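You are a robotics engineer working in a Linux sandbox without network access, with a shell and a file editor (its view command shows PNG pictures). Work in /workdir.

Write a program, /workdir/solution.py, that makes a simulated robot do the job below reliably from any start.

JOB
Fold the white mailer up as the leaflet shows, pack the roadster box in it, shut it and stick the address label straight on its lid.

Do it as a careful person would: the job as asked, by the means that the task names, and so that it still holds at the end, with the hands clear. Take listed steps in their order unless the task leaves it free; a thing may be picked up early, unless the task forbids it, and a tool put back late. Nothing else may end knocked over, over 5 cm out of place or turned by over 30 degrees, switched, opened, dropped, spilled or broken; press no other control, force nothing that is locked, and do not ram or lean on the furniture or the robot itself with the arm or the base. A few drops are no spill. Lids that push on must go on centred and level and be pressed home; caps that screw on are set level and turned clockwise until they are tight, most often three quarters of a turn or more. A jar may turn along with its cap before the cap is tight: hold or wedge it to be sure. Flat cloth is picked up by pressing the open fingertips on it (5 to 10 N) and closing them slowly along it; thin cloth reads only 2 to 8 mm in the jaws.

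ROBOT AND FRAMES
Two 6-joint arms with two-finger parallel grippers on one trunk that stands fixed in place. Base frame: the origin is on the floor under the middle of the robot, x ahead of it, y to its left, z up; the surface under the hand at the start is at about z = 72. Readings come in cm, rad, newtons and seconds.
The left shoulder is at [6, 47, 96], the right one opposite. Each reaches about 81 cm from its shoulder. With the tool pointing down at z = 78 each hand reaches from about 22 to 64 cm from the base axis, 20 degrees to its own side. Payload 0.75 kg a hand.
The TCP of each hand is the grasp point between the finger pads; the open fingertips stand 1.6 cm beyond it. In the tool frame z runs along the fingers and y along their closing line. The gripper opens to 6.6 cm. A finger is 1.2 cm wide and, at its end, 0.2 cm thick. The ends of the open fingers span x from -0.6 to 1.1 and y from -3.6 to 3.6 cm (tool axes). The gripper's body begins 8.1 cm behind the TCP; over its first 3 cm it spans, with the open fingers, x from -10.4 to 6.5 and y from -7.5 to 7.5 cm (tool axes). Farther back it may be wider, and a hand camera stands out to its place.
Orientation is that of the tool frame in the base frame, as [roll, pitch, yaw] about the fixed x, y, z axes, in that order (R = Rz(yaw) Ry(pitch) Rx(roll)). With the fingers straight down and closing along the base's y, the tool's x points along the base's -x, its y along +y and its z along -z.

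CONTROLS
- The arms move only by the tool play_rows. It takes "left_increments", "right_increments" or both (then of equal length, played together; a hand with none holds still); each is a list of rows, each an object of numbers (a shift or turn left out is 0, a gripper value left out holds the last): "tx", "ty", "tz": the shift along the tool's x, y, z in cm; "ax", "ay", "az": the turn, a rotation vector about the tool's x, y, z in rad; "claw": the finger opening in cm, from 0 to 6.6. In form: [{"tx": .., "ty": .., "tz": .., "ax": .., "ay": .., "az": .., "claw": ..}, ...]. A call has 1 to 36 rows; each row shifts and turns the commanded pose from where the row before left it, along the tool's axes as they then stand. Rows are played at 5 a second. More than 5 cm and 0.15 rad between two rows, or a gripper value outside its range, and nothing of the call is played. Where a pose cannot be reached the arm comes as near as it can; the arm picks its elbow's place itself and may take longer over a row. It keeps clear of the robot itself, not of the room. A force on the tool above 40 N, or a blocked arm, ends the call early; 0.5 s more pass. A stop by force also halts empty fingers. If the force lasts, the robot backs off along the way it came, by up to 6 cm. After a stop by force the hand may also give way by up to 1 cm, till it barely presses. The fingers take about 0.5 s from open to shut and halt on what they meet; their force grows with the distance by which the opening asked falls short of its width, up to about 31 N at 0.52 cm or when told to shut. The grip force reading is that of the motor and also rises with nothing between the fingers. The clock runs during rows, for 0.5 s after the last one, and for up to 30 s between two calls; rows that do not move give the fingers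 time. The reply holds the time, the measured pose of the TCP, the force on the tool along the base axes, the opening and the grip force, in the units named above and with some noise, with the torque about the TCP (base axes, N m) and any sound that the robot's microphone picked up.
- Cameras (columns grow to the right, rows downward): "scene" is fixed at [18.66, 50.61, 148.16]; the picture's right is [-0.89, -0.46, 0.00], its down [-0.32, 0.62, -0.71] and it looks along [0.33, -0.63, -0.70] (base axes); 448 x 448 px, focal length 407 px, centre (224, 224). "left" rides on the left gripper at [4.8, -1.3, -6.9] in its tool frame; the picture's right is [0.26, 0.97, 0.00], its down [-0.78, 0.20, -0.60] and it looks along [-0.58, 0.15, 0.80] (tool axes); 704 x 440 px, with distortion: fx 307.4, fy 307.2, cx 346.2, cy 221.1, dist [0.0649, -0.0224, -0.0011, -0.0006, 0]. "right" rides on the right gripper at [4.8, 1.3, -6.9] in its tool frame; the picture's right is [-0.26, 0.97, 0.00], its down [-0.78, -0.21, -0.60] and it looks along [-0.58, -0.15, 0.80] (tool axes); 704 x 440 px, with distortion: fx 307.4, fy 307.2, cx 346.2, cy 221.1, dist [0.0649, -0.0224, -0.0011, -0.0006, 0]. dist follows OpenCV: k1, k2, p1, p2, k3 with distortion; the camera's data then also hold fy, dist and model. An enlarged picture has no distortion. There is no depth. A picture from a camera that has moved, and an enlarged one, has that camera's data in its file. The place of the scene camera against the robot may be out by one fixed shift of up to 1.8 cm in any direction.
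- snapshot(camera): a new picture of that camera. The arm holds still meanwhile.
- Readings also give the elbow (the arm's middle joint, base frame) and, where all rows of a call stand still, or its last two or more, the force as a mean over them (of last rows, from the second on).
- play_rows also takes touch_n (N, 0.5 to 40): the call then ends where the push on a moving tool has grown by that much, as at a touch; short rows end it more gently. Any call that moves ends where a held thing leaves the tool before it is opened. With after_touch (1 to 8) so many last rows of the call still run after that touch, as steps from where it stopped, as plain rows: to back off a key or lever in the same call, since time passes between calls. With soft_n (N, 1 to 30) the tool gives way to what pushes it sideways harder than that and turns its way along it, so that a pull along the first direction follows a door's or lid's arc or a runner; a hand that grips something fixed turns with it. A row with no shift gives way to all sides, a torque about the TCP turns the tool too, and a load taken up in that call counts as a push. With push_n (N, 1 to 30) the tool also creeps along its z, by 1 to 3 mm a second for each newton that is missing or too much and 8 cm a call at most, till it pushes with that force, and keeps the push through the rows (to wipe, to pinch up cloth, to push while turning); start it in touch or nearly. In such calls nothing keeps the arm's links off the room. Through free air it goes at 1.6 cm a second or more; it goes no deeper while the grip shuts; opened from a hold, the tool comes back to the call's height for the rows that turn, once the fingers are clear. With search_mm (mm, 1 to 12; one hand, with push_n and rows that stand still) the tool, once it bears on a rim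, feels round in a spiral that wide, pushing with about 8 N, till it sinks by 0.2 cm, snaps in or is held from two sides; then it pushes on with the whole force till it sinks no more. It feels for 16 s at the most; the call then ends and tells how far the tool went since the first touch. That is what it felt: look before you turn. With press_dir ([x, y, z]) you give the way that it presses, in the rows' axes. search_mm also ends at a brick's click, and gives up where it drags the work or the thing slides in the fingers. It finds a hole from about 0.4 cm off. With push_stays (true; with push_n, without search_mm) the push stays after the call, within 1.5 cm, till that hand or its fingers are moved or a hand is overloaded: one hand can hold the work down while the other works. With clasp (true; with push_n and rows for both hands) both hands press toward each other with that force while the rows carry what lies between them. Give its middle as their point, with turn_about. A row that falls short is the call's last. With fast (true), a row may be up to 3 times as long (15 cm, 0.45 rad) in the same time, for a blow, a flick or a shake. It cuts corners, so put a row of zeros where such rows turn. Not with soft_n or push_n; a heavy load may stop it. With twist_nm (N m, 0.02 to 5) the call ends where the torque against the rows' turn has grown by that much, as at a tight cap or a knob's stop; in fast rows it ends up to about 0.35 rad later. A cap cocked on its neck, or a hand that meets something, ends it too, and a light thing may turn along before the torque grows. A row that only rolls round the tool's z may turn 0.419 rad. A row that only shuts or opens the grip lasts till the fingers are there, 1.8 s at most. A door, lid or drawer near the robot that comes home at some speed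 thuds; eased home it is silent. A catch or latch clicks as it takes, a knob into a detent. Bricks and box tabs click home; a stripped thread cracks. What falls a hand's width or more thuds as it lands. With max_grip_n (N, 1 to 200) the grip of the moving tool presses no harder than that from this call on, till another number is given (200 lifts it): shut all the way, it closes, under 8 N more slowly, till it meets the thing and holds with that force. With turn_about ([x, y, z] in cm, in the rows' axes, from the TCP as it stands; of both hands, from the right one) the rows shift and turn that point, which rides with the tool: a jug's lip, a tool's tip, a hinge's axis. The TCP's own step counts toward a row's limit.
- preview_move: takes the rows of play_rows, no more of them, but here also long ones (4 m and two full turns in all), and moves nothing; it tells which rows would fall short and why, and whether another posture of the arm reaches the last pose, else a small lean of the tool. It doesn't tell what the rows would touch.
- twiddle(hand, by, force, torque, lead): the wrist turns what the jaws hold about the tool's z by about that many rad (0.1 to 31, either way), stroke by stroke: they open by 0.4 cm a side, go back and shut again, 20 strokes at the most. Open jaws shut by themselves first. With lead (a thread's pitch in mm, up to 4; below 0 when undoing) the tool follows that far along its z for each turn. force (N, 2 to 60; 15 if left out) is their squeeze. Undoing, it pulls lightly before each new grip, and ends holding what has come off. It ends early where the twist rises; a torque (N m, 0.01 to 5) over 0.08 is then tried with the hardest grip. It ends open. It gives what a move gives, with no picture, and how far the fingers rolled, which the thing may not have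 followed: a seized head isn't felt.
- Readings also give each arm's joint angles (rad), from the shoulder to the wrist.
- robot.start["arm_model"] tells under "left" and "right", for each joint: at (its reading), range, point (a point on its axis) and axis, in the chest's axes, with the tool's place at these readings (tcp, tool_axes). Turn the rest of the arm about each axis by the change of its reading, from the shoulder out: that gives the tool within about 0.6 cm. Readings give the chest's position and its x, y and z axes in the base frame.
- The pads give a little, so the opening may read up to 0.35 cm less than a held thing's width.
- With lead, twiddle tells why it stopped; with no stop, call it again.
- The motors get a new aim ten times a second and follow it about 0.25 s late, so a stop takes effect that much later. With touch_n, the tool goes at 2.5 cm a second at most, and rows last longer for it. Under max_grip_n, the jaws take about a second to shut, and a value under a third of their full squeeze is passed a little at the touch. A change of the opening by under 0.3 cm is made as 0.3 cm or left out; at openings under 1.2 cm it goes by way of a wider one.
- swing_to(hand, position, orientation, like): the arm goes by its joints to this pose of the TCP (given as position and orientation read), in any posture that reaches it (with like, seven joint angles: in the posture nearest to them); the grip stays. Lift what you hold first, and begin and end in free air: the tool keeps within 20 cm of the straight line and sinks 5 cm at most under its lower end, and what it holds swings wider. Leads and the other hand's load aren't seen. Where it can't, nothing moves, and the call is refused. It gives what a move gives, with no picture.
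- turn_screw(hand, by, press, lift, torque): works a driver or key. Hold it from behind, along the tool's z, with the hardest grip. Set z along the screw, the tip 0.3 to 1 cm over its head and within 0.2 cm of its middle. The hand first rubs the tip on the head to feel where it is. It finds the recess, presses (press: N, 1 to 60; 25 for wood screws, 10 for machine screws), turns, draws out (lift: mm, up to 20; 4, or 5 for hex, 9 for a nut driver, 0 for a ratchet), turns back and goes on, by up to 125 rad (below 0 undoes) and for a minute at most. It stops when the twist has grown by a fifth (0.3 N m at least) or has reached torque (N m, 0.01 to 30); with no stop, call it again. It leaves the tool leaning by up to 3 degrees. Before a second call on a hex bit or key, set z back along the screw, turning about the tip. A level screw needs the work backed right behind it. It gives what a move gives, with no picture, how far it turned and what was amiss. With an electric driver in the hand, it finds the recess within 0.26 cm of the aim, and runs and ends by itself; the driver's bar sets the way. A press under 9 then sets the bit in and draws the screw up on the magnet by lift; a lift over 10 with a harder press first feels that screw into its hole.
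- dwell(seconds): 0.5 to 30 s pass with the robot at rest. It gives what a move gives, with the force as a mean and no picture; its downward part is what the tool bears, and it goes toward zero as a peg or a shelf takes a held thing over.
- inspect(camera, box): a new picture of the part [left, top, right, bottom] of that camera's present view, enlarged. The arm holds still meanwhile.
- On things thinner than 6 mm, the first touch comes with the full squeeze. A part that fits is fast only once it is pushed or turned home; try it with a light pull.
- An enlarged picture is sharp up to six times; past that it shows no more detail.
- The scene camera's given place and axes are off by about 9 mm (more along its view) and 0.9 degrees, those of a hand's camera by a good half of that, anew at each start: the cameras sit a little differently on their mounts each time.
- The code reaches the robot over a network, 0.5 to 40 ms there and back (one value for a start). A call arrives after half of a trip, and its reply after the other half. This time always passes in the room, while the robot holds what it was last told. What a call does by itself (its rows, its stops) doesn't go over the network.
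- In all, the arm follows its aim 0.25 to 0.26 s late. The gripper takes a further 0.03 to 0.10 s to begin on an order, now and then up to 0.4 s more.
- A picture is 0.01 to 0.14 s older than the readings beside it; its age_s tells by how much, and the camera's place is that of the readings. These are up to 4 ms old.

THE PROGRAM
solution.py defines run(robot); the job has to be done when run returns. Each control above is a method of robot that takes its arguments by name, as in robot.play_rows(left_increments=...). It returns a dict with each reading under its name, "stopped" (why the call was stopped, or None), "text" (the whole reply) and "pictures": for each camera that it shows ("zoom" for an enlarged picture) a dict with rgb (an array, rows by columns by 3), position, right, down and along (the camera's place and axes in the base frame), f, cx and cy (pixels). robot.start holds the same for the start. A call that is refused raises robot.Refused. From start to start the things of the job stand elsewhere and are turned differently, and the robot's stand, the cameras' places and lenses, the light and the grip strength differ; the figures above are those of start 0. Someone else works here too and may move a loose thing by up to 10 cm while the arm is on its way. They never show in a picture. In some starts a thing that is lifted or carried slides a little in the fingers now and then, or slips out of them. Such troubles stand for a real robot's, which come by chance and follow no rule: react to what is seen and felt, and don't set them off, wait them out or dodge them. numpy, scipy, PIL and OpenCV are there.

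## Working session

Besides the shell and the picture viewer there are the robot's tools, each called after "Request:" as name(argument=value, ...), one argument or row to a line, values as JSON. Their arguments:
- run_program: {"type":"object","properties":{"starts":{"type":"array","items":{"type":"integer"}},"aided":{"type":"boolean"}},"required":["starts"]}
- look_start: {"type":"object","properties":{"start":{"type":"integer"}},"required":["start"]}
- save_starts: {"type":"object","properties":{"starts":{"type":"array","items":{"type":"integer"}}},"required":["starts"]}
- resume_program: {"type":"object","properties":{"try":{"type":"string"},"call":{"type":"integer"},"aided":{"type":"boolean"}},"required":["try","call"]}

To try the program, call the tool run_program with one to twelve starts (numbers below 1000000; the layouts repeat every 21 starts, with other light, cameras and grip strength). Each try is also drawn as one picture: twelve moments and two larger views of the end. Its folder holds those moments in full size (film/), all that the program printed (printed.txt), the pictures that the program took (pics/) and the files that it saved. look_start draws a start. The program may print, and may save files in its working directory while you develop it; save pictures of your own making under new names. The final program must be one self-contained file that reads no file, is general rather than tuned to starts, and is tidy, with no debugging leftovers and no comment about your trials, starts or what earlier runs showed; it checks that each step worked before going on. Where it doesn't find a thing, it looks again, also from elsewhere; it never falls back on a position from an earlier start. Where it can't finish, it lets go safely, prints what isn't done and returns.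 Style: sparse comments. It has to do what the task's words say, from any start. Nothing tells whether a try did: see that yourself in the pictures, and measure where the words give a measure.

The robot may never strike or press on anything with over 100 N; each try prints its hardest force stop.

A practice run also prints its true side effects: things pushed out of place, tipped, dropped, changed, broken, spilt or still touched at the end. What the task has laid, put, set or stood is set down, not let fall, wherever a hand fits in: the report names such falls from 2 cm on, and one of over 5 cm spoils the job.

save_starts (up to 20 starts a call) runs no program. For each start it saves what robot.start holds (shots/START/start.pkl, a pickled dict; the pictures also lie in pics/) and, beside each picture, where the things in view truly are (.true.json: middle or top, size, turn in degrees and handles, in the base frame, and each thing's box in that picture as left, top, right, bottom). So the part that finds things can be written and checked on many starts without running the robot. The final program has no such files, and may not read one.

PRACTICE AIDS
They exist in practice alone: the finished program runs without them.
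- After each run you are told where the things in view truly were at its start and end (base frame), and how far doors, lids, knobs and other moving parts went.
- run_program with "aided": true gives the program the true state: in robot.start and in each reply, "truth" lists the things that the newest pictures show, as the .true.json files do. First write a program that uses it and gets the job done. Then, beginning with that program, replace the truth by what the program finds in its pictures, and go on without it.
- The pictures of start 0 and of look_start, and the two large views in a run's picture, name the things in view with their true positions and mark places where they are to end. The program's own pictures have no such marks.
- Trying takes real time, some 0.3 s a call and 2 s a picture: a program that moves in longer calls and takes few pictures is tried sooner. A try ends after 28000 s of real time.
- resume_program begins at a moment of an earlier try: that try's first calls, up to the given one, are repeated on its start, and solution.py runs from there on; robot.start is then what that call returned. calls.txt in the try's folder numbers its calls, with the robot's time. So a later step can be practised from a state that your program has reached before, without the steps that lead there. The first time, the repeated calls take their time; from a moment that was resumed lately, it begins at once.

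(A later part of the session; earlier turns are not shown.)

```bash
cd /workdir/src; cat a_kin.py b_rig.py
```

```text
"""Folds a mailer from its flat blank, packs the roadster box in it, shuts it and labels it.

Lengths are in cm, forces in N, joint angles in rad and all other angles in degrees.
"""
import re
import cv2
import numpy as np
from scipy.ndimage import map_coordinates
from scipy.optimize import least_squares, minimize
from scipy.spatial.distance import cdist
from scipy.spatial.transform import Rotation

"#Geometry"
U, V, UP = np.eye(3)
ZERO = np.zeros(3)
TABLE = 72.0
def cos(a): return np.cos(np.radians(a))
def sin(a): return np.sin(np.radians(a))
def rx(a): c, n = cos(a), sin(a); return np.array([[1, 0, 0], [0, c, -n], [0, n, c]])
def ry(a): c, n = cos(a), sin(a); return np.array([[c, 0, n], [0, 1, 0], [-n, 0, c]])
def rz(a): c, n = cos(a), sin(a); return np.array([[c, -n, 0], [n, c, 0], [0, 0, 1]])
def rot(vector): return cv2.Rodrigues(np.array(vector, float))[0]
def rotvec(R): return Rotation.from_matrix(R).as_rotvec()
def norm(v): return np.linalg.norm(v, axis=-1)
def unit(v): return np.array(v, float) / norm(v)[..., None]
def wrap(a, period=2 * np.pi): return (a + period / 2) % period - period / 2
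def slant(by, toward): return np.array([sin(by) * cos(toward), sin(by) * sin(toward), cos(by)])
def grid(*axes): return np.stack(np.meshgrid(*axes, indexing="ij"), -1).reshape(-1, len(axes))
def block(low, high, step=1.5): return grid(*[np.linspace(a, b, int((b - a) / step) + 2) for a, b in zip(low, high)])
def turned(p, R, centre, axis, angle): Q = rot(axis * np.radians(angle)); return Q @ (p - centre) + centre, Q @ R
def tool(back, camera):
    """Tool axes from the way toward the wrist and the side on which the camera rides."""
    z = -unit(back); x = unit(camera - z * np.dot(camera, z))
    return np.column_stack([x, np.cross(z, x), z])
def lean(by, toward):
    """A tool that leans toward an azimuth with its camera underneath."""
    return tool(slant(by, toward), slant(90, toward))
DOWN = tool(UP, -U)

"#The arms"
SIDE = {"left": -1, "right": 1}
OTHER = {"left": "right", "right": "left"}
UPPER, BEND, FORE, HAND = np.hypot(30, 5.955), np.arctan2(5.955, 30), 30.0, 20.0
FLANGE = ry(-90) @ DOWN
TIP = np.array([0.25, 0, 1.6])
OPEN = 6.6
LIMITS = np.array([[-3.05, -1.81, .04, -3.05, -1.83, -3.05], [3.05, 1.22, 3.1, 3.05, 2.19, 3.05]])
STIFFNESS = np.array([170, 330, 300, 35, 100, 35])
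HOUSING = [block([-2.3, -7.5, -10.5], [2.3, 7.5, -8.3]), block([-3.2, -4, -12.7], [3.2, 4, -8.3]), block([3, -3, -11], [6.3, 3, -7.5]), block([-11.2, -2.5, -14.7], [-3, 2.5, -10.7]), block([-3.5, -3.5, -23], [3.5, 3.5, -12.7])]
def finger(side, opening, depth=8.4):
    """Points on one wedge-shaped finger, in tool axes from the middle between the tips."""
    back, x, outer = grid(np.arange(0, depth, .15), [-1, 0, 1], [0, 1]).T
    y = opening / 2 + np.where(outer, np.minimum(.2 + .42 * back, 2.5), .085 * back)
    return np.column_stack([x * np.minimum(.6 + .33 * back, 2.7), side * y, -back])
def hand_parts(p, R, opening): return [part @ R.T + p for part in [finger(-1, opening)[::5], finger(1, opening)[::5], *HOUSING]]
def shoulder(hand): return np.array([6, -47 * SIDE[hand], 96.0])
def links(hand, q):
    """A point on each joint's axis, the axes, and the tool's axes."""
    side = SIDE[hand]; d = np.degrees(q)
    Z = rz(side * d[0]); A = Z @ ry(d[1] + d[2] - 90); B = A @ rx(side * d[3]); D = B @ ry(d[4])
    top = shoulder(hand); elbow = top + UPPER * Z @ [np.sin(q[1] + BEND), 0, np.cos(q[1] + BEND)]; wrist = elbow + FORE * A[:, 0]
    axes = np.array([side * Z[:, 2], Z[:, 1], Z[:, 1], side * A[:, 0], B[:, 1], side * D[:, 0]])
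    return np.array([top, top, elbow, wrist, wrist, wrist]), axes, D @ rx(side * d[5]) @ FLANGE
def forward(hand, q):
    at, _, R = links(hand, q)
    return at[5] + HAND * R[:, 2], R
def inverse(hand, p, R, near):
    side = SIDE[hand]; wrist = p - HAND * R[:, 2] - shoulder(hand); far = norm(wrist)
    if not 5 < far < UPPER + FORE - .05: return None
    yaw = np.arctan2(wrist[1], wrist[0]); rise = np.arcsin(wrist[2] / far)
    lift = np.pi / 2 - rise - BEND - np.arccos((UPPER ** 2 + far ** 2 - FORE ** 2) / (2 * UPPER * far))
    pitch = np.arccos((FORE ** 2 + far ** 2 - UPPER ** 2) / (2 * FORE * far)) - rise
    W = (rz(np.degrees(yaw)) @ ry(np.degrees(pitch))).T @ R @ FLANGE.T; found = []
    for k in (1, -1):
        q = np.array([side * yaw, lift, pitch + np.pi / 2 - lift, side * np.arctan2(k * W[1, 0], -k * W[2, 0]), k * np.arccos(np.clip(W[0, 0], -1, 1)), side * np.arctan2(k * W[0, 1], k * W[0, 2])])
        q[3::2] = near[3::2] + wrap(q[3::2] - near[3::2]); found.append(q)
    return min(found, key=lambda q: np.abs(q - near).sum())
def jacobian(hand, q):
    at, axes, R = links(hand, q)
    return np.cross(axes, at[5] + R @ (TIP + HAND * UP) - at).T / 100
def leeway(q): return min((q - LIMITS[0]).min(), (LIMITS[1] - q).min())
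def read_pose(reply, hand): return np.array(reply[hand + "_position"], float), Rotation.from_euler("xyz", reply[hand + "_orientation"]).as_matrix()
def camera_axes(picture): return Rotation.from_matrix(np.column_stack([picture[k] for k in ("right", "down", "along")])).as_matrix()
class Trouble(Exception):
    """A step cannot go on as planned."""
class Arm:
    """One arm's readings, commands and calibration. Its poses are those of the middle between the fingertips."""
    def __init__(s, hand, start):
        s.hand = hand; s.errors = np.zeros(18); s.learnt = np.zeros((2, 6))
        p, R = read_pose(start, hand); picture = start["pictures"][hand]
        s.mount = R.T @ (picture["position"] - p) - TIP, R.T @ camera_axes(picture)
        s.read(start); s.claw = min(s.width, OPEN); s.settle(s.q, s.q, np.zeros(6))
    def read(s, reply):
        s.q = np.delete(np.array(reply[s.hand + "_joint angles"], float), 2); s.width = reply[s.hand + "_grip_width"]
        s.sharpen(*read_pose(reply, s.hand))
    def sharpen(s, p, R):
        """The tool's pose is read more finely than the joints."""
        q = inverse(s.hand, p, R, s.q)
        if q is not None and np.abs(q - s.q).max() < .02: s.q = q
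    def settle(s, wanted, ordered, run):
        s.wanted, s.ordered, s.run = wanted, ordered, run
        s.goal, s.push, s.preload = s.pose(wanted), ZERO, np.zeros(6)
    def lag(s, q, run):
        """How far gravity and friction leave each joint from its command after it has run that way."""
        at, axes, R = links(s.hand, q); weights = ((.75, at[2], 2), (.4, at[3], 3), (.9, at[5] + R @ [-1, 0, 7], 6))
        load = -.0981 * sum(mass * np.cross(axes, p - at)[:, 2] * (np.arange(6) < joints) for mass, p, joints in weights)
        sag = load * [0, .185, .11, .35, .38, .3]; band = np.abs(load) * [0, .1, .045, 0, 0, 0] + [.18, .5, .35, .1, .28, .15]
        return np.where(run > 0, np.radians(sag - band) + s.learnt[0], np.radians(sag + band) + s.learnt[1])
    def learn(s):
        miss = np.clip(s.q - s.ordered - s.lag(s.q, s.run), -.015, .015)
        s.learnt += .3 * miss * [s.run > .012, s.run < -.012]
    def foot(s):
        B = rot(s.errors[9:12]); middle = np.array([35, 0, TABLE])
        return B, middle - B @ middle + s.errors[6:9]
    def pose(s, q=None):
        p, R = forward(s.hand, (s.q if q is None else q) + s.errors[:6]); B, t = s.foot()
        return B @ (p + R @ TIP) + t, B @ R
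    def camera(s, q):
        p, R = s.pose(q)
        return p + R @ (s.mount[0] + s.errors[12:15]), R @ rot(s.errors[15:]) @ s.mount[1]
    def solve(s, p, R, near):
        B, t = s.foot(); q = inverse(s.hand, B.T @ (p - R @ TIP - t), B.T @ R, near + s.errors[:6])
        return None if q is None else q - s.errors[:6]
    def parts(s, q, opening):
        at = links(s.hand, q + s.errors[:6])[0]; cube = block([-3.5] * 3, [3.5] * 3, 8)
        return hand_parts(*s.pose(q), opening) + [np.vstack([cube + p for p in np.linspace(a, b, 8)]) for a, b in (at[1:3], at[2:4])]
    def posture(s, poses):
        """How awkward it is to follow these poses, and the best joint angles to begin with."""
        best = np.inf, None; first = s.solve(*poses[0][:2], np.zeros(6))
        if first is None: return best
        for q in (first, wrap(first * [1, 1, 1, 1, -1, 1] + [0, 0, 0, np.pi, 0, np.pi])):
            Q = [q]; bend = q[4]
            for p, R, *_ in poses:
                Q.append(s.solve(p, R, Q[-1]))
                if Q[-1] is None: return best
            Q = np.array(Q[1:]); twist = np.abs(Q).max(0); jump = np.abs(np.diff(Q[:, 3], prepend=Q[0, 3])).max()
            cost = 1.2 * twist[3] + .3 * twist[5] + 1.5 * (bend < 0) + 100 * max(0, .15 - leeway(Q)) + 3 * max(0, jump - .6) + 12 * max(0, .6 - Q[:, 2].min())
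            if cost < best[0]: best = cost, Q[0]
        return best
class Rig:
    """Moves both arms. A waypoint is (place, axes, opening, force); what is left out stays, except the force."""
    def __init__(s, robot):
        s.robot = robot; s.height = 0; s.heard = ""
        s.arm = {hand: Arm(hand, robot.start) for hand in SIDE}
    def call(s, name, **arguments):
        try: reply = getattr(s.robot, name)(**arguments)
        except s.robot.Refused as refusal: raise Trouble(f"refused: {refusal}") from None
        for arm in s.arm.values(): arm.read(reply)
        s.heard += reply["text"]
        return reply
    def dwell(s, seconds): s.call("dwell", seconds=seconds)
    def spread(s, paths, speed):
        """Cuts the legs of the paths into steps of equal time; also tells to which leg each step belongs."""
        now = {hand: (*s.arm[hand].goal, s.arm[hand].claw, s.arm[hand].push) for hand in paths}
        steps = {hand: [] for hand in paths}; legs = []
        for leg in range(max(map(len, paths.values()))):
            then = {}; count = 1
            for hand, path in paths.items():
                given = [*path[min(leg, len(path) - 1)], None, None, None]
                then[hand] = [old if new is None else new for old, new in zip([*now[hand][:3], ZERO], given)]
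                (p0, R0, _, f0), (p1, R1, _, f1) = now[hand], then[hand]
                need = max(5 * norm(p1 - p0) / speed, np.degrees(norm(rotvec(R0.T @ R1))) / min(5.5, .8 * speed), norm(f1 - f0) / max(4, speed))
                count = max(count, int(np.ceil(need - 1e-6)))
            for hand in paths:
                (p0, R0, w0, f0), (p1, R1, w1, f1) = now[hand], then[hand]; turn = rotvec(R0.T @ R1)
                steps[hand] += [(p0 + (p1 - p0) * k, R0 @ rot(turn * k), w0 + (w1 - w0) * k, f0 + (f1 - f0) * k) for k in np.arange(1, count + 1) / count]
            now = then; legs += [leg] * count
        return steps, legs
    def lead(s, arm, steps):
        """The commands that make a soft arm follow these steps and press with their forces, and its state after them."""
        q, run, preload = arm.wanted, arm.run, arm.preload; ahead = arm.ordered - q - preload
        orders = [(*forward(arm.hand, arm.ordered), arm.claw)]
        for p, R, claw, force in steps:
            new = arm.solve(p, R, q)
            if new is None or leeway(new) < 0: raise Trouble(f"the {arm.hand} hand cannot reach {p.round()}")
            load = jacobian(arm.hand, new + arm.errors[:6]).T @ force / STIFFNESS
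            step = new - q + (load - preload) * (np.abs(load) > np.abs(preload)); q, preload = new, load
            run = np.where(step * run < -1e-12, step, run + step)
            ahead = ahead + np.clip(-arm.lag(q, run) - ahead, -.03, .03) * np.clip(np.abs(run) / .003, 0, 1)
            orders.append((*forward(arm.hand, q + ahead + preload), claw))
        return orders, dict(wanted=q, ordered=q + ahead + preload, run=run, goal=(p, R), claw=claw, push=force, preload=preload)
    def move(s, paths, speed=5., wait=0, free=False, carry=False, **options):
        steps, legs = s.spread(paths, speed); legs += legs[-1:] * wait
        plans = {hand: s.lead(s.arm[hand], steps[hand] + steps[hand][-1:] * wait) for hand in paths}
        rows = {hand: [] for hand in paths}; leg_of_row = []
        for i, leg in enumerate(legs):
            changes = {}
            for hand, (orders, _) in plans.items():
                (p0, R0, _), (p1, R1, claw) = orders[i:i + 2]; changes[hand] = R0.T @ (p1 - p0), rotvec(R0.T @ R1), np.clip(claw, 0, OPEN)
            count = 1 + int(max(max(norm(shift) / 4.8, norm(turn) / .14) for shift, turn, _ in changes.values())); leg_of_row += [leg] * count
            for hand, (shift, turn, claw) in changes.items():
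                rows[hand] += [row(*rot(-turn * k / count) @ shift / count, *turn / count, claw) for k in range(count)]
        for first in range(0, len(leg_of_row), 36):
            reply = s.call("play_rows", **{hand + "_increments": rows[hand][first:first + 36] for hand in rows}, **options); why = reply["stopped"]
            if why and not carry and "left the tool" in why:
                at = re.search(r"row (\d+)", why); leg = leg_of_row[min(first + (int(at[1]) - 1 if at else 0), len(leg_of_row) - 1)]
                s.take_up(paths)
                return s.move({hand: path[min(leg, len(path) - 1):] for hand, path in paths.items()}, speed, wait, free, **options)
            if why or "out of reach" in reply["text"]: raise Trouble(why or "a pose was out of reach")
        for hand, (_, state) in plans.items():
            arm = s.arm[hand]; vars(arm).update(state)
            if norm(arm.pose()[0] - arm.goal[0]) > (1.5 if free else 3.5): raise Trouble(f"the {hand} hand did not get there")
            if free: arm.learn()
    def take_up(s, moving):
        """A stop resets both arms' commands, so a hand that was holding has to press again."""
        for hand, arm in s.arm.items():
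            goal, push = arm.goal, arm.push; s.sync(hand)
            if hand not in moving and push.any(): s.move({hand: [(*goal, None, push)]})
    def touch(s, hand, way, most, force=3., speed=1.5):
        """Moves straight on till the tool meets something, and tells whether it did."""
        arm = s.arm[hand]; R = forward(hand, arm.ordered)[1]; count = int(np.ceil(5 * most / speed))
        why = s.call("play_rows", **{hand + "_increments": [row(*R.T @ way * most / count)] * count}, touch_n=force)["stopped"]
        if why and "as was asked" not in why: raise Trouble(why)
        s.sync(hand)
        return bool(why)
    def jaws(s, hand, claw, rows=1, **options):
        s.arm[hand].claw = claw
        if s.call("play_rows", **{hand + "_increments": [dict(claw=claw)] * rows}, **options)["stopped"]: s.take_up([hand])
    def swing(s, hand, q, splits=2):
        arm = s.arm[hand]; run = q - arm.q; ordered = q - arm.lag(q, run); p, R = forward(hand, ordered)
        try: reply = s.call("swing_to", hand=hand, position=p.tolist(), orientation=Rotation.from_matrix(R).as_euler("xyz").tolist(), like=np.insert(ordered, 2, 0).tolist())
        except Trouble:
            if not splits: raise
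            s.swing(hand, (q + arm.q) / 2, splits - 1)
            return s.swing(hand, q, splits - 1)
        if reply["stopped"]: raise Trouble(reply["stopped"])
        arm.settle(q, ordered, run)
    def sync(s, hand): s.swing(hand, s.arm[hand].q, 0)
    def aloft(s, hand, q):
        """The posture above this one in which the wrist can turn without sweeping anything."""
        arm = s.arm[hand]; p, R = arm.pose(q); wrist = p - (HAND + TIP[2]) * R[:, 2] - shoulder(hand)
        rise = max(0, max(10, s.height + 2) - wrist[2]); flat = wrist * [1, 1, 0]
        shift = rise * UP - flat * max(0, 1 - np.sqrt(57 ** 2 - (wrist[2] + rise) ** 2) / norm(flat)) * (rise > 0)
        for k in np.linspace(0, 1, 9)[1:]:
            new = arm.solve(p + k * shift, R, q)
            if new is not None: q = np.clip(new, LIMITS[0] + .05, LIMITS[1] - .05)
        return q
    def travel(s, hand, q, claw=None):
        """Up, over by the joints, and down."""
        arm = s.arm[hand]; here = s.aloft(hand, arm.q); there = s.aloft(hand, q)
        if norm(arm.pose(here)[0] - arm.pose()[0]) > 2: s.swing(hand, here)
        if norm(arm.pose(there)[0] - arm.pose(q)[0]) > 2: s.swing(hand, there)
        if claw is not None and abs(claw - arm.claw) > .05: s.jaws(hand, claw, max_grip_n=200)
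        s.swing(hand, q)
    def goto(s, hand, path, speed=10, then=()):
        """Travels to the first waypoint, in a posture that also suits those after it, and follows the path."""
        arm = s.arm[hand]; cost, q = arm.posture([*path, *then])
        if q is None or leeway(q) < 0: raise Trouble(f"the {hand} hand cannot reach {path[-1][0].round()}")
        s.travel(hand, q, path[0][2]); arm.goal = path[0][:2]
        if path[1:]: s.move({hand: path[1:]}, speed, free=True)
    def home(s, *hands):
        for hand in hands: s.goto(hand, [(np.array([26, -38 * SIDE[hand], 95.]), DOWN, None)])
    def leave(s, hand, back=6, up=0):
        p, R = s.arm[hand].goal; p = p - R[:, 2] * back
        s.move({hand: [(p,), (p + up * UP,)]}, 15)
    def bear(s, hand, force):
        s.sync(hand); s.move({hand: [(*s.arm[hand].goal, None, -force * UP)]}, 4)
    def let_go(s, hand, back, up=0, opening=4):
        s.move({hand: [s.arm[hand].pose()]}, 8); s.jaws(hand, opening, max_grip_n=200); s.leave(hand, back, up)
    def room(s, hand, q):
        """How far the open hand is from the other arm, the robot's platform and the things on the table."""
        other = s.arm[OTHER[hand]]; own = np.vstack(hand_parts(*s.arm[hand].pose(q), OPEN))[::5]
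        platform = np.maximum(own[:, 0] - 18, own[:, 2] - 84).min(); leaflet = np.maximum(58 - own[:, 0], own[:, 2] - 100).min()
        return min(cdist(own, np.vstack(other.parts(other.q, other.claw))[::3]).min() - 3, platform, leaflet, own[:, 2].min() - TABLE - max(8, s.height))
    def watch(s, hand, target, toward, by, far=30, roll=None):
        """Takes a picture of a place, from as near to the asked direction as the arm can get."""
        arm = s.arm[hand]; sight = arm.mount[1] @ [0, -sin(14), cos(14)]; options = []
        for swerve, tip, turn, more in grid([0, -25, 25], [0, -12, 12], np.arange(0, 360, 30), [0, 5]):
            back = slant(by + tip, toward + swerve); R = tool(back, slant(90, turn)) @ tool(-sight, U).T
            cost, q = arm.posture([(target + (far + more) * back - R @ arm.mount[0], R)])
            if q is None or leeway(q) < .1: continue
            cost += np.abs(q - arm.q)[3:].sum() / 2 if roll is None else 6 * abs(q[5] - roll)
            options.append((cost + abs(swerve) * sin(by) / 5 + abs(tip) / 5 + more / 2, q))
        for _, q in sorted(options, key=lambda option: option[0]):
            if s.room(hand, q) > 1.5:
                s.travel(hand, q, OPEN)
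                return s.picture(hand)
        raise Trouble(f"the {hand} hand finds no place to look from")
    def picture(s, hand):
        arm = s.arm[hand]; picture = s.robot.snapshot(camera=hand)["pictures"][hand]; R = camera_axes(picture) @ arm.mount[1].T
        arm.sharpen(picture["position"] - R @ (arm.mount[0] + TIP), R)
        return View(s, hand, picture)
def row(*values): return dict(zip(("tx", "ty", "tz", "ax", "ay", "az", "claw"), map(float, values)))
```

```bash
cd /workdir/src; cat c_card.py d_see.py
```

```text
"#The mailer, in its own axes: u along its length, v toward the lid, and up"
CARD = .28
def symmetric(half): return half + [(-u, v) for u, v in half[::-1]]
def cut_blank():
    """Each panel's parent, a point on its crease, the crease's direction and the outline."""
    panels = {"base": (None, ZERO, U, symmetric([(8.83, -5.26), (8.83, 5.26)])),
              "front": ("base", -5.26 * V, -U, symmetric([(0, -8.92), (.54, -9.06), (.93, -9.46), (1.08, -10), (8.5, -10), (8.5, -5.26)])[:-1]),
              "back": ("base", 5.26 * V, U, symmetric([(8.5, 5.26), (8.5, 10.07)])),
              "lid": ("back", 10.07 * V, U, symmetric([(7.71, 10.07), (7.71, 20.22)])),
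              "flap": ("lid", 20.22 * V, U, symmetric([(7.18, 20.22), (7.18, 22.3), (6.9, 23.32), (6.1, 24.05), (5.1, 24.3)]))}
    for hand, side in SIDE.items():
        for name, parent, outline in (
                ("front ear", "front", [(8.5, -9.8), (10.8, -9.62), (13.17, -8.17), (13.17, -5.87), (12.75, -5.5), (8.5, -5.5)]),
                ("back ear", "back", [(8.5, 5.5), (12.75, 5.5), (13.17, 5.87), (13.17, 8.17), (10.8, 9.6), (8.5, 9.78)]),
                ("wing", "lid", [(7.71, 10.26), (8.55, 10.48), (9.28, 11.02), (9.93, 11.82), (11.48, 14.6), (11.48, 18.13), (7.71, 19.47)]),
                ("outer", "base", [(8.83, -5.3), (13.63, -5.3), (13.63, 5.3), (8.83, 5.3)]),
                ("top", hand + " outer", [(13.63, -4.9), (14.31, -4.9), (14.31, 4.9), (13.63, 4.9)]),
                ("inner", hand + " top", [(14.31, -4.9), (18.68, -4.6), (18.68, 4.6), (14.31, 4.9)])):
            panels[f"{hand} {name}"] = parent, side * outline[0][0] * U, -side * V, [(side * u, v) for u, v in outline[::side]]
    return panels
PANELS = cut_blank()
CREASES = list(PANELS)[1:]
def placed(folds):
    """Each panel's turn and shift from the flat blank."""
    out = {"base": (np.eye(3), ZERO)}
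    for name in CREASES:
        parent, at, axis, _ = PANELS[name]; R, t = out[parent]; hinge = at + UP * CARD / 2; Q = rot(axis * np.radians(folds.get(name, 0)))
        out[name] = R @ Q, R @ (hinge - Q @ hinge) + t
    return out
def spot(folds, name, u, v, z=0):
    R, t = placed(folds)[name]
    return R @ [u, v, z] + t
def within(name, points):
    outline = np.array(PANELS[name][3]); along = np.roll(outline, -1, 0) - outline
    if name == "front": return (np.abs(points[:, :2] - [0, -7.63]) < [8.5, 2.37]).all(1)
    return (along[:, 0] * (points[:, 1:2] - outline[:, 1]) >= along[:, 1] * (points[:, :1] - outline[:, 0])).all(1)
def tip_at(p, R, opening, side):
    """Where the middle between the tips has to be for the finger on that side to have its tip at p."""
    return np.array(p, float) - R[:, 1] * np.sign(R[:, 1] @ side) * opening / 2
def against(folds, name, u, v, R, opening=0, side=None, depth=4):
    """Where the tool has to be for a finger to bear on a panel's outer face with its tip over (u, v)."""
    Q, t = placed(folds)[name]; middle = ZERO if side is None else tip_at(ZERO, R, opening, side)
    fingers = np.vstack([finger(k, opening, depth) for k in ((-1, 1) if side is None else [np.sign(R[:, 1] @ side)])])
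    points = (fingers @ R.T + middle) @ Q + [u, v, 0]
    return Q @ [u, v, -max(points[within(name, points), 2], default=0)] + t + middle
class Frame:
    """Turns waypoints given in a thing's axes for the right hand into waypoints for either hand, mirrored for the left."""
    def __init__(s, pose, hand):
        s.R = rz(pose["yaw"]) @ np.diag([SIDE[hand], 1, 1]); s.t = np.array([pose["x"], pose["y"], TABLE]); s.flip = np.diag([1, SIDE[hand], 1])
    def __call__(s, p, R=None, claw=None, force=ZERO): return s.R @ p + s.t, None if R is None else s.R @ R @ s.flip, claw, s.R @ force
    def local(s, p): return s.R.T @ (p - s.t)

"#Seeing"
DIRECTIONS = 12
class View:
    """A hand camera's picture with its place, what the robot hides in it, and its edges by direction."""
    def __init__(s, rig, hand, picture):
        s.arm = rig.arm[hand]; s.q = s.arm.q; s.lens = picture; s.eye, s.axes = s.arm.camera(s.q)
        s.rgb = picture["rgb"].astype(np.float32); hidden = np.zeros(s.rgb.shape[:2], np.uint8); other = rig.arm[OTHER[hand]]
        for part in s.arm.parts(s.q, s.arm.width)[:2] + other.parts(other.q, other.width):
            part = part[(part - s.eye) @ s.axes[:, 2] > 1.5]
            if len(part): cv2.fillConvexPoly(hidden, cv2.convexHull(np.int32(s.project(part))), 1)
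        hidden[:1] = hidden[-1:] = hidden[:, :1] = hidden[:, -1:] = 1
        s.free = cv2.distanceTransform(1 - hidden, cv2.DIST_L2, 3) > 7
        light = cv2.GaussianBlur(np.log(s.rgb + 15), (0, 0), .7); light = 2 * light - light.mean(2, keepdims=True)
        x, y = np.meshgrid(*[np.arange(-5., 6)] * 2); edges = []; mean = np.full((1, 3), 1 / 3)
        for a in np.arange(DIRECTIONS) * 180 / DIRECTIONS:
            line = np.exp(-(x * cos(a) + y * sin(a)) ** 2 / .5 - (y * cos(a) - x * sin(a)) ** 2 / 18); line[line < .05] = 0
            smooth = cv2.filter2D(light, -1, line / line.sum()); sobel = np.outer([1, 2, 1], [-1, 0, 1]) / 8
            across, along = [cv2.sqrt(cv2.transform(cv2.filter2D(smooth, -1, sobel * cos(b) + sobel.T * sin(b)) ** 2, mean)) for b in (a, a + 90)]
            edge = np.maximum(0, across - along / 2); edges.append(np.maximum(0, edge - .6 * cv2.blur(edge, (13, 13))))
        s.edges = np.array(edges); s.supports = {}
    def project(s, points):
        d = (points - s.eye) @ s.axes; depth = np.maximum(d[..., 2], .5); x, y = d[..., 0] / depth, d[..., 1] / depth
        k1, k2, p1, p2, _ = s.lens["dist"]; r2 = np.minimum(x * x + y * y, 2); k = 1 + k1 * r2 + k2 * r2 * r2
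        x, y = x * k + 2 * p1 * x * y + p2 * (r2 + 2 * x * x), y * k + p1 * (r2 + 2 * y * y) + 2 * p2 * x * y
        return np.clip(np.stack([s.lens["f"] * x + s.lens["cx"], s.lens["fy"] * y + s.lens["cy"]], -1) - .5, -9000, 9000)
    def pixel(s, at): return np.clip(np.rint(at[..., 1]).astype(int), 0, s.free.shape[0] - 1), np.clip(np.rint(at[..., 0]).astype(int), 0, s.free.shape[1] - 1)
    def trace(s, points, tangents):
        """Where bits of edge lie in the picture, their normals, direction bins and lengths in pixels."""
        at = s.project(points); step = s.project(points + tangents / 2) - s.project(points - tangents / 2); length = norm(step) + 1e-9
        bins = np.rint(np.arctan2(step[..., 0], -step[..., 1]) / np.pi * DIRECTIONS).astype(int) % DIRECTIONS
        return at, step[..., ::-1] * [-1, 1] / length[..., None], bins, np.minimum(length, 8) * s.free[s.pixel(at)]
    def support(s, slack):
        """How much more of an edge there is within so many pixels than chance would give."""
        if slack not in s.supports:
            disc = cv2.getStructuringElement(cv2.MORPH_ELLIPSE, (2 * slack + 1,) * 2)
            near = [cv2.GaussianBlur(cv2.dilate(e ** 2 / (e ** 2 + .025 ** 2), disc), (0, 0), .4 + slack / 2) for e in s.edges]
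            s.supports[slack] = np.array([n - .25 - .5 * cv2.blur(n, (41, 41)) for n in near])
        return s.supports[slack]
    def snap(s, points, tangents, weights, reach):
        """The likeliest edge across each bit of edge: its place, the normal and a weight."""
        at, normals, bins, lengths = s.trace(points, tangents); offsets = np.arange(-2 * reach, 2 * reach + .1, .5); each = np.arange(len(at))
        line = at[:, None] + offsets[:, None] * normals[:, None]
        found = map_coordinates(s.edges, [bins[:, None] + 0 * offsets, line[..., 1], line[..., 0]], order=1) * s.free[s.pixel(line)]
        before, here, after = found[:, :-2], found[:, 1:-1], found[:, 2:]
        merit = here / (here + .04) * (here >= before) * (here > after) * np.exp(-(offsets[1:-1] / reach) ** 2 / 2); best = merit.argmax(1)
        before, here, after = before[each, best], here[each, best], after[each, best]
        offset = offsets[best + 1] + np.clip((after - before) / (2 * here - before - after + 1e-9), -1, 1) / 4
        return at + offset[:, None] * normals, normals, weights * lengths / 8 * (merit.max(1) > 0) * here ** 2 / (here ** 2 + .025 ** 2)
    def paleness(s):
        """1 where a lit pixel has the colour of card, -1 where that of the table, 0 where it cannot be told."""
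        rgb = cv2.GaussianBlur(s.rgb, (0, 0), 1.2) + 5; blue = np.log(rgb[..., 2] / rgb[..., 0])
        lit = s.free & (rgb[..., 0] > .5 * np.percentile(rgb[s.free, 0], 85)); wood, card = np.percentile(blue[lit], [7, 93])
        return lit * np.clip(5 * (blue - (wood + card) / 2) / max(.3, card - wood), -1, 1)
    def border(s, image, points, tangents, reach):
        """Like snap, for where an image turns from 1 inside an outline to -1 outside."""
        at, normals, _, lengths = s.trace(points, tangents); offsets = np.arange(-reach, reach + 1)
        total = np.cumsum(image[s.pixel(at[:, None] + offsets[:, None] * normals[:, None])], 1); peak = total.max(1)
        return at + (offsets[total.argmax(1), None] + .5) * normals, normals, lengths / 8 * np.clip(np.minimum(peak, peak - total[:, -1]) / 5 - .4, 0, 1)
    def flatten(s, image, z, xs, ys):
        """An image of the picture's size laid on a level plane; 0 where the plane is not seen."""
        at = s.project(grid(xs, ys, [z])).reshape(len(xs), len(ys), 2)
        return np.float32((image * s.free)[s.pixel(at)])
def outline_bits(outline, step=.5):
    """The middles of short bits of an outline, and the bits as vectors."""
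    corners = np.c_[outline, np.zeros(len(outline))]; middles, bits = [], []
    for a, b in zip(corners, np.roll(corners, -1, 0)):
        count = max(1, round(norm(b - a) / step)); middles += [a + (b - a) * (k + .5) / count for k in range(count)]; bits += [(b - a) / count] * count
    return np.array(middles), np.array(bits)
class Mailer:
    """The mailer's edges for a state, which holds x, y and yaw and the angle of each crease."""
    def __init__(s):
        s.bits = {}
        for name, (_, _, _, outline) in PANELS.items():
            points, bits = outline_bits(outline); outward = np.cross(unit(bits), UP)
            if name == "base":
                for u, v in grid([-8.08, 8.08], [-2.65, 2.65]):
                    slot, across = outline_bits(np.array([(-.23, -1.05), (-.23, 1.05), (.23, 1.05), (.23, -1.05)]) + [u, v])
                    points, bits, outward = np.r_[points, slot], np.r_[bits, across], np.r_[outward, np.cross(unit(across), UP)]
            crease = np.full(len(points), "", object)
            for other in PANELS:
                if other != name and (PANELS[other][0] == name or PANELS[name][0] == other):
                    crease[within(other, points + .08 * outward)] = other if PANELS[other][0] == name else name
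            s.bits[name] = np.r_[points, points + CARD * UP], np.r_[bits, bits], np.r_[outward, outward], np.r_[crease, crease]
    def frames(s, state):
        Z = rz(state["yaw"])
        return {name: (Z @ R, Z @ t + [state["x"], state["y"], TABLE]) for name, (R, t) in placed(state).items()}
    def edges(s, state):
        frames = s.frames(state)
        return np.vstack([s.bits[name][0] @ R.T + t for name, (R, t) in frames.items()]), np.vstack([s.bits[name][1] @ R.T for name, (R, _) in frames.items()])
    def shown(s, state, eye):
        """How surely each bit of edge shows from there."""
        frames = s.frames(state); weights = []; owners = []
        for name, (R, t) in frames.items():
            points, _, outward, crease = s.bits[name]; toward = unit(R.T @ (eye - t) - points)
            facing = toward[:, 2] * np.sign(points[:, 2] - CARD / 2) > 0; rim = (toward * outward).sum(1) > .15
            weight = np.where(facing, 1, .5 * rim)
            for other in set(crease) - {""}: weight[crease == other] *= np.clip((abs(state[other]) - 20) / 80, 0, .6)
            weights.append(weight); owners += [name] * len(points)
        weights = np.concatenate(weights); live = np.flatnonzero(weights); points = s.edges(state)[0][live]; owners = np.array(owners)[live]
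        for name, (R, t) in frames.items():
            local = (points - t) @ R; ray = unit(R.T @ (eye - t) - local)
            for face in (0, CARD):
                far = (face - local[:, 2]) / (ray[:, 2] + 1e-9); behind = np.flatnonzero((far > .25) & (owners != name))
                weights[live[behind[within(name, local[behind] + far[behind, None] * ray[behind])]]] = 0
        return weights
MAILER = Mailer()
def evidence(shape, state, views, slack=1):
    """The length of the shape's edges that the pictures bear out, less what they don't, and the whole length in view."""
    points, tangents = shape.edges(state); total = whole = 0
    for view in views:
        at, _, bins, lengths = view.trace(points, tangents); lengths = lengths * shape.shown(state, view.eye)
        total += lengths @ view.support(slack)[(bins, *view.pixel(at))]; whole += lengths.sum()
    return total, whole
def slide_over(shape, state, views, reach, turn, step, slack):
    """The place and yaw near the state's that the pictures bear out best."""
    shifts = grid(*[np.arange(-reach, reach + .01, step)] * 2, [0]); weights = [shape.shown(state, view.eye) for view in views]; best = -np.inf, state
    for yaw in state["yaw"] + np.linspace(-turn, turn, 2 * int(turn / step / 5) + 1):
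        points, tangents = shape.edges(state | dict(yaw=yaw)); total = 0
        for view, weight in zip(views, weights):
            some = np.flatnonzero(weight)[::2]; _, _, bins, lengths = view.trace(points[some], tangents[some])
            pixel = view.pixel(view.project(points[some] + shifts[:, None]))
            total = total + (view.support(slack)[(bins, *pixel)] * view.free[pixel]) @ (weight[some] * np.where(lengths > 0, lengths, 4))
        x, y, _ = shifts[total.argmax()]
        if total.max() > best[0]: best = total.max(), state | dict(x=state["x"] + x, y=state["y"] + y, yaw=yaw)
    return best[1]
def refine(shape, state, doubts, views, reaches=(4, 3, 2, 1.5, 1.5), masks=None):
    """Fits the named parts of a state to the edges nearby, or to the borders of masks; doubts tells how far off each may be."""
    names = list(doubts); scale = np.array(list(doubts.values()), float); first = np.array([state[name] for name in names]); state = dict(state)
    for reach in reaches:
        points, tangents = shape.edges(state); nudged = np.array([shape.edges(state | {name: state[name] + .01 * doubts[name]})[0] for name in names]); terms = []
        for k, view in enumerate(views):
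            weights = shape.shown(state, view.eye); live = weights > 0; at = view.project(points[live])
            goal, normals, weights = view.border(masks[k], points[live], tangents[live], reach) if masks else view.snap(points[live], tangents[live], weights[live], reach)
            terms.append((((view.project(nudged[:, live]) - at) * normals).sum(2).T / .01, ((goal - at) * normals).sum(1), weights))
        slopes, misses, weights = map(np.concatenate, zip(*terms)); off = ([state[name] for name in names] - first) / scale; step = 0 * off
        for _ in range(4):
            trust = weights / (1 + (2 * (misses - slopes @ step) / reach) ** 2) / 4
            step = np.linalg.solve(slopes.T * trust @ slopes + np.eye(len(names)), slopes.T @ (trust * misses) - off)
        state.update(zip(names, first + (off + step) * scale))
    return state
def scan(state, name, span, views):
    """The angle of one crease that the pictures bear out best."""
    angles = state[name] + np.arange(-span, span + .1, 3)
    return state | {name: max(angles, key=lambda a: evidence(MAILER, state | {name: a}, views, 2)[0] - .1 * abs(a - state[name]))}
def fit_mailer(state, views, doubts, reach):
    """The state that the pictures show, and the share of its edges that they bear out."""
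    if reach > 4: state = slide_over(MAILER, state, views, reach, 40, 1, 7)
    if reach: state = slide_over(MAILER, state, views, min(reach, 2.4), 3 * min(reach, 2.4), .3, 2)
    for name, doubt in doubts.items():
        if doubt > 4: state = scan(state, name, 2 * doubt, views)
    state = refine(MAILER, state, dict(x=.5, y=.5, yaw=2) | dict.fromkeys(CREASES, 2) | {name: 5 for name in doubts}, views)
    total, whole = evidence(MAILER, state, views)
    return state, total / max(whole, 300)
def best_match(score, xs, ys, patches, yaws):
    """Where weighted outlines fit a score map best, as the share of a perfect fit and the pose."""
    step = xs[1] - xs[0]; half = int(max(norm(np.array(outline)).max() + rim for outline, rim, _ in patches) / step) + 1; best = -1, None
    for yaw in yaws:
        pattern = np.zeros((2 * half + 1,) * 2, np.float32)
        for outline, rim, weight in patches:
            corners = [np.int32(np.rint(((np.array(outline) @ rz(yaw)[:2, :2].T)[:, ::-1] / step + half) * 16))]
            cv2.fillPoly(pattern, corners, weight, shift=4)
            if rim: cv2.polylines(pattern, corners, True, weight, int(2 * rim / step), shift=4)
        fit = cv2.filter2D(score, -1, pattern, borderType=cv2.BORDER_CONSTANT) / np.abs(pattern).sum(); i, j = np.unravel_index(fit.argmax(), fit.shape)
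        if fit[i, j] > best[0]: best = fit[i, j], dict(x=xs[i], y=ys[j], yaw=yaw)
    return best
FLAT = dict.fromkeys(CREASES, 0.)
def find_blank(view):
    xs, ys = np.arange(8, 68, .4), np.arange(-55, 45, .4); outlines = [panel[3] for panel in PANELS.values()]
    patches = [(outline, 2.5, -2) for outline in outlines] + [(outline, 0, 1) for outline in outlines]
    share, pose = best_match(view.flatten(view.paleness(), TABLE, xs, ys), xs, ys, patches, range(-180, 180, 4))
    return FLAT | pose if share > .25 else None
def sight_blank(view, state):
    """Moves the view's camera to where it sees the flat blank as it does; gives that place in the blank's axes, or None."""
    points, tangents = MAILER.edges(state); live = MAILER.shown(state, view.eye) > .9; points, tangents = points[live], tangents[live]; pale = view.paleness()
    def misses(change):
        view.eye, view.axes = eye + change[:3], rot(change[3:]) @ axes
        return ((view.project(points) - goal) * normals).sum(1)
    for reach in (50, 50, 35, 25, 15, 10, 4, 3, 2, 1.5, 1.5):
        goal, normals, weights = view.border(pale, points, tangents, reach) if reach > 5 else view.snap(points, tangents, 1, reach)
        eye, axes = view.eye, view.axes; change = np.zeros(6)
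        first = misses(change); slopes = np.column_stack([(misses(nudge) - first) / 1e-4 for nudge in 1e-4 * np.eye(6)])
        for _ in range(5):
            trust = weights / (1 + (3 * (first + slopes @ change) / reach) ** 2); certainty = slopes.T * trust @ slopes + np.diag([1, 1, 1, 900, 900, 900]) * reach
            change = -np.linalg.solve(certainty, slopes.T @ (trust * first))
        good = (np.abs(misses(change)) < 1.2) & (weights > .1)
    if good.sum() < max(70, .6 * (view.trace(points, tangents)[3] > 0).sum()): return None
    Z = rz(state["yaw"]); both = np.kron(np.eye(2), Z)
    spread = both.T @ np.linalg.inv(certainty) @ both * 2 + np.diag([.05, .05, .05, .002, .002, .002]) ** 2
    return view.arm, view.q, Z.T @ (view.eye - [state["x"], state["y"], TABLE]), Z.T @ view.axes, np.linalg.inv(np.linalg.cholesky(spread))
ERROR_SIZES = np.r_[np.radians([2, 2, 2, 4, 3, 3]), [.6] * 3, np.radians([.6] * 3), [.35] * 3, np.radians([.6] * 3)]
def calibrate(arms, layouts):
    """Fits the arms' errors and the blank's poses to the sightings; layouts pairs each pose with those made of it."""
    def misses(x):
        for arm, errors in zip(arms, x[:36].reshape(2, 18)): arm.errors = errors * ERROR_SIZES
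        out = [x[:36] / 2]
        for (px, py, yaw), (_, sightings) in zip(x[36:].reshape(-1, 3), layouts):
            for arm, q, eye, axes, whiten in sightings:
                p, R = arm.camera(q); miss = whiten @ np.r_[rz(-yaw) @ (p - [px, py, TABLE]) - eye, cv2.Rodrigues(rz(-yaw) @ R @ axes.T)[0][:, 0]]
                out.append(miss / (1 + miss @ miss / 30) ** .25)
        return np.concatenate(out)
    x = np.concatenate([arm.errors / ERROR_SIZES for arm in arms] + [[state[k] for k in ("x", "y", "yaw")] for state, _ in layouts])
    x = least_squares(misses, x, ftol=1e-5).x; left = misses(x)[36:]
    for pose, (state, _) in zip(x[36:].reshape(-1, 3), layouts): state.update(zip(("x", "y", "yaw"), pose))
    for arm in arms: arm.goal = arm.pose(arm.wanted)
    return norm(left.reshape(-1, 6))
class Cuboid:
    """The outline of a box whose state holds x, y, yaw and the height z of its middle."""
    def __init__(s, size):
        s.half = np.array(size) / 2; bits = []
        for axis, side in grid([0, 1, 2], [-1, 1]):
            axes = np.roll(np.eye(3), -axis - 1, 0) * [[1], [side], [side]]; a, b, c = np.abs(axes) @ s.half
            if not a * b: continue
            points, along = outline_bits([(-a, -b), (a, -b), (a, b), (-a, b)], .25)
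            bits.append(np.stack([points + c * UP, along, 0 * along + UP, np.cross(unit(along), UP)]) @ axes)
        s.points, s.along, s.faces, s.beside = np.concatenate(bits, 1)
    def frame(s, state): return rz(state["yaw"]) @ rx(state.get("pitch", 0)) @ ry(state.get("roll", 0)), np.array([state[k] for k in "xyz"])
    def edges(s, state):
        R, t = s.frame(state)
        return s.points @ R.T + t, s.along @ R.T
    def shown(s, state, eye):
        R, t = s.frame(state); toward = R.T @ (eye - t) - s.points
        return 1. * ((toward * s.faces).sum(1) > 0) * (((toward * s.beside).sum(1) < 0) | (s.half[2] == 0))
    def overlap(s, state, view, mask):
        """How well the outline and a mask agree, from 0 to 1."""
        inside = cv2.fillConvexPoly(np.zeros(mask.shape, np.uint8), cv2.convexHull(np.int32(view.project(s.edges(state)[0]))), 1)
        around = (cv2.dilate(inside, np.ones((17, 17))) > 0) & view.free; inside = inside > 0; mask = mask > 0
        return (inside & mask & around).sum() / max(1, ((inside | mask) & around).sum(), .7 * inside.sum())
BOX, BOX_TOP, LABEL = Cuboid([10, 4.4, 3.4]), Cuboid([10, 4.4, 0]), Cuboid([6, 8, 0])
def rectangle(u, v, far=None): return [(-u, -v), (u, -v), (u, far or v), (-u, far or v)]
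def filled(mask, gap):
    mask = cv2.morphologyEx(np.uint8(mask), cv2.MORPH_CLOSE, cv2.getStructuringElement(cv2.MORPH_ELLIPSE, (gap, gap)))
    for contour in cv2.findContours(mask, cv2.RETR_LIST, cv2.CHAIN_APPROX_SIMPLE)[0]:
        if cv2.contourArea(contour, True) > 0 and cv2.contourArea(contour) < 900: cv2.drawContours(mask, [contour], 0, 1, -1)
    return mask
def gaudy(view):
    """1 where a pixel has the box's yellow, red or blue, and -1 elsewhere."""
    red, green, blue = cv2.split(cv2.GaussianBlur(view.rgb, (0, 0), .8) + 2)
    return view.free * (2. * filled(((blue < .33 * red) | (green < .5 * red) | (blue > 1.5 * red + 5)) & (green < 1.05 * np.maximum(red, blue)), 5) - 1)
def find_box(view, floor=TABLE):
    """The box's sides show their colours in some lights only, so its top alone is tried too."""
    xs, ys = np.arange(15, 68, .4), np.arange(-30, 52, .4); mask = gaudy(view); fits = []
    _, pose = best_match(view.flatten(mask, floor + 3.4, xs, ys), xs, ys, [(rectangle(6, 3.4), 1.5, -.5), (rectangle(6, 3.4), 0, 0), (rectangle(5, 2.2), 0, 1)], range(0, 180, 10))
    for shape in (BOX, BOX_TOP):
        state = refine(shape, pose | dict(z=floor + 3.4 - shape.half[2]), dict(x=2, y=2, yaw=20), [view], (25, 20, 12, 8, 6), [mask])
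        fits.append((shape.overlap(state, view, mask), state))
    share, state = max(fits, key=lambda fit: fit[0])
    return state if share > .7 else None
def papery(view):
    """1 where a pixel has the label's white, print included, -1 where the feeder's dark grey, and -0.4 elsewhere."""
    red, _, blue = cv2.split(cv2.GaussianBlur(view.rgb, (0, 0), .7) + 2); bright = np.percentile(red[view.free], 85)
    tint = np.percentile((blue / red)[view.free & (red > .5 * bright)], 15)
    return view.free * np.where(filled((blue > 1.22 * tint * red) & (red > .55 * bright), 7), 1, np.where(red < .5 * bright, -1, -.4))
def find_label(view, z=TABLE + 7.5):
    xs, ys = np.arange(20, 72, .3), np.arange(-66, -10, .3); mask = papery(view)
    _, pose = best_match(view.flatten(mask, z, xs, ys), xs, ys, [(rectangle(4.8, 1.8, 9), 0, -1), (rectangle(3, 4), .6, -.5), (rectangle(3, 4), 0, 1)], range(-180, 180, 6))
    state = refine(LABEL, pose | dict(z=z), dict(x=2, y=2, yaw=15), [view], (15, 10, 8, 6), [mask])
    return state if LABEL.overlap(state, view, mask) > .75 else None
```

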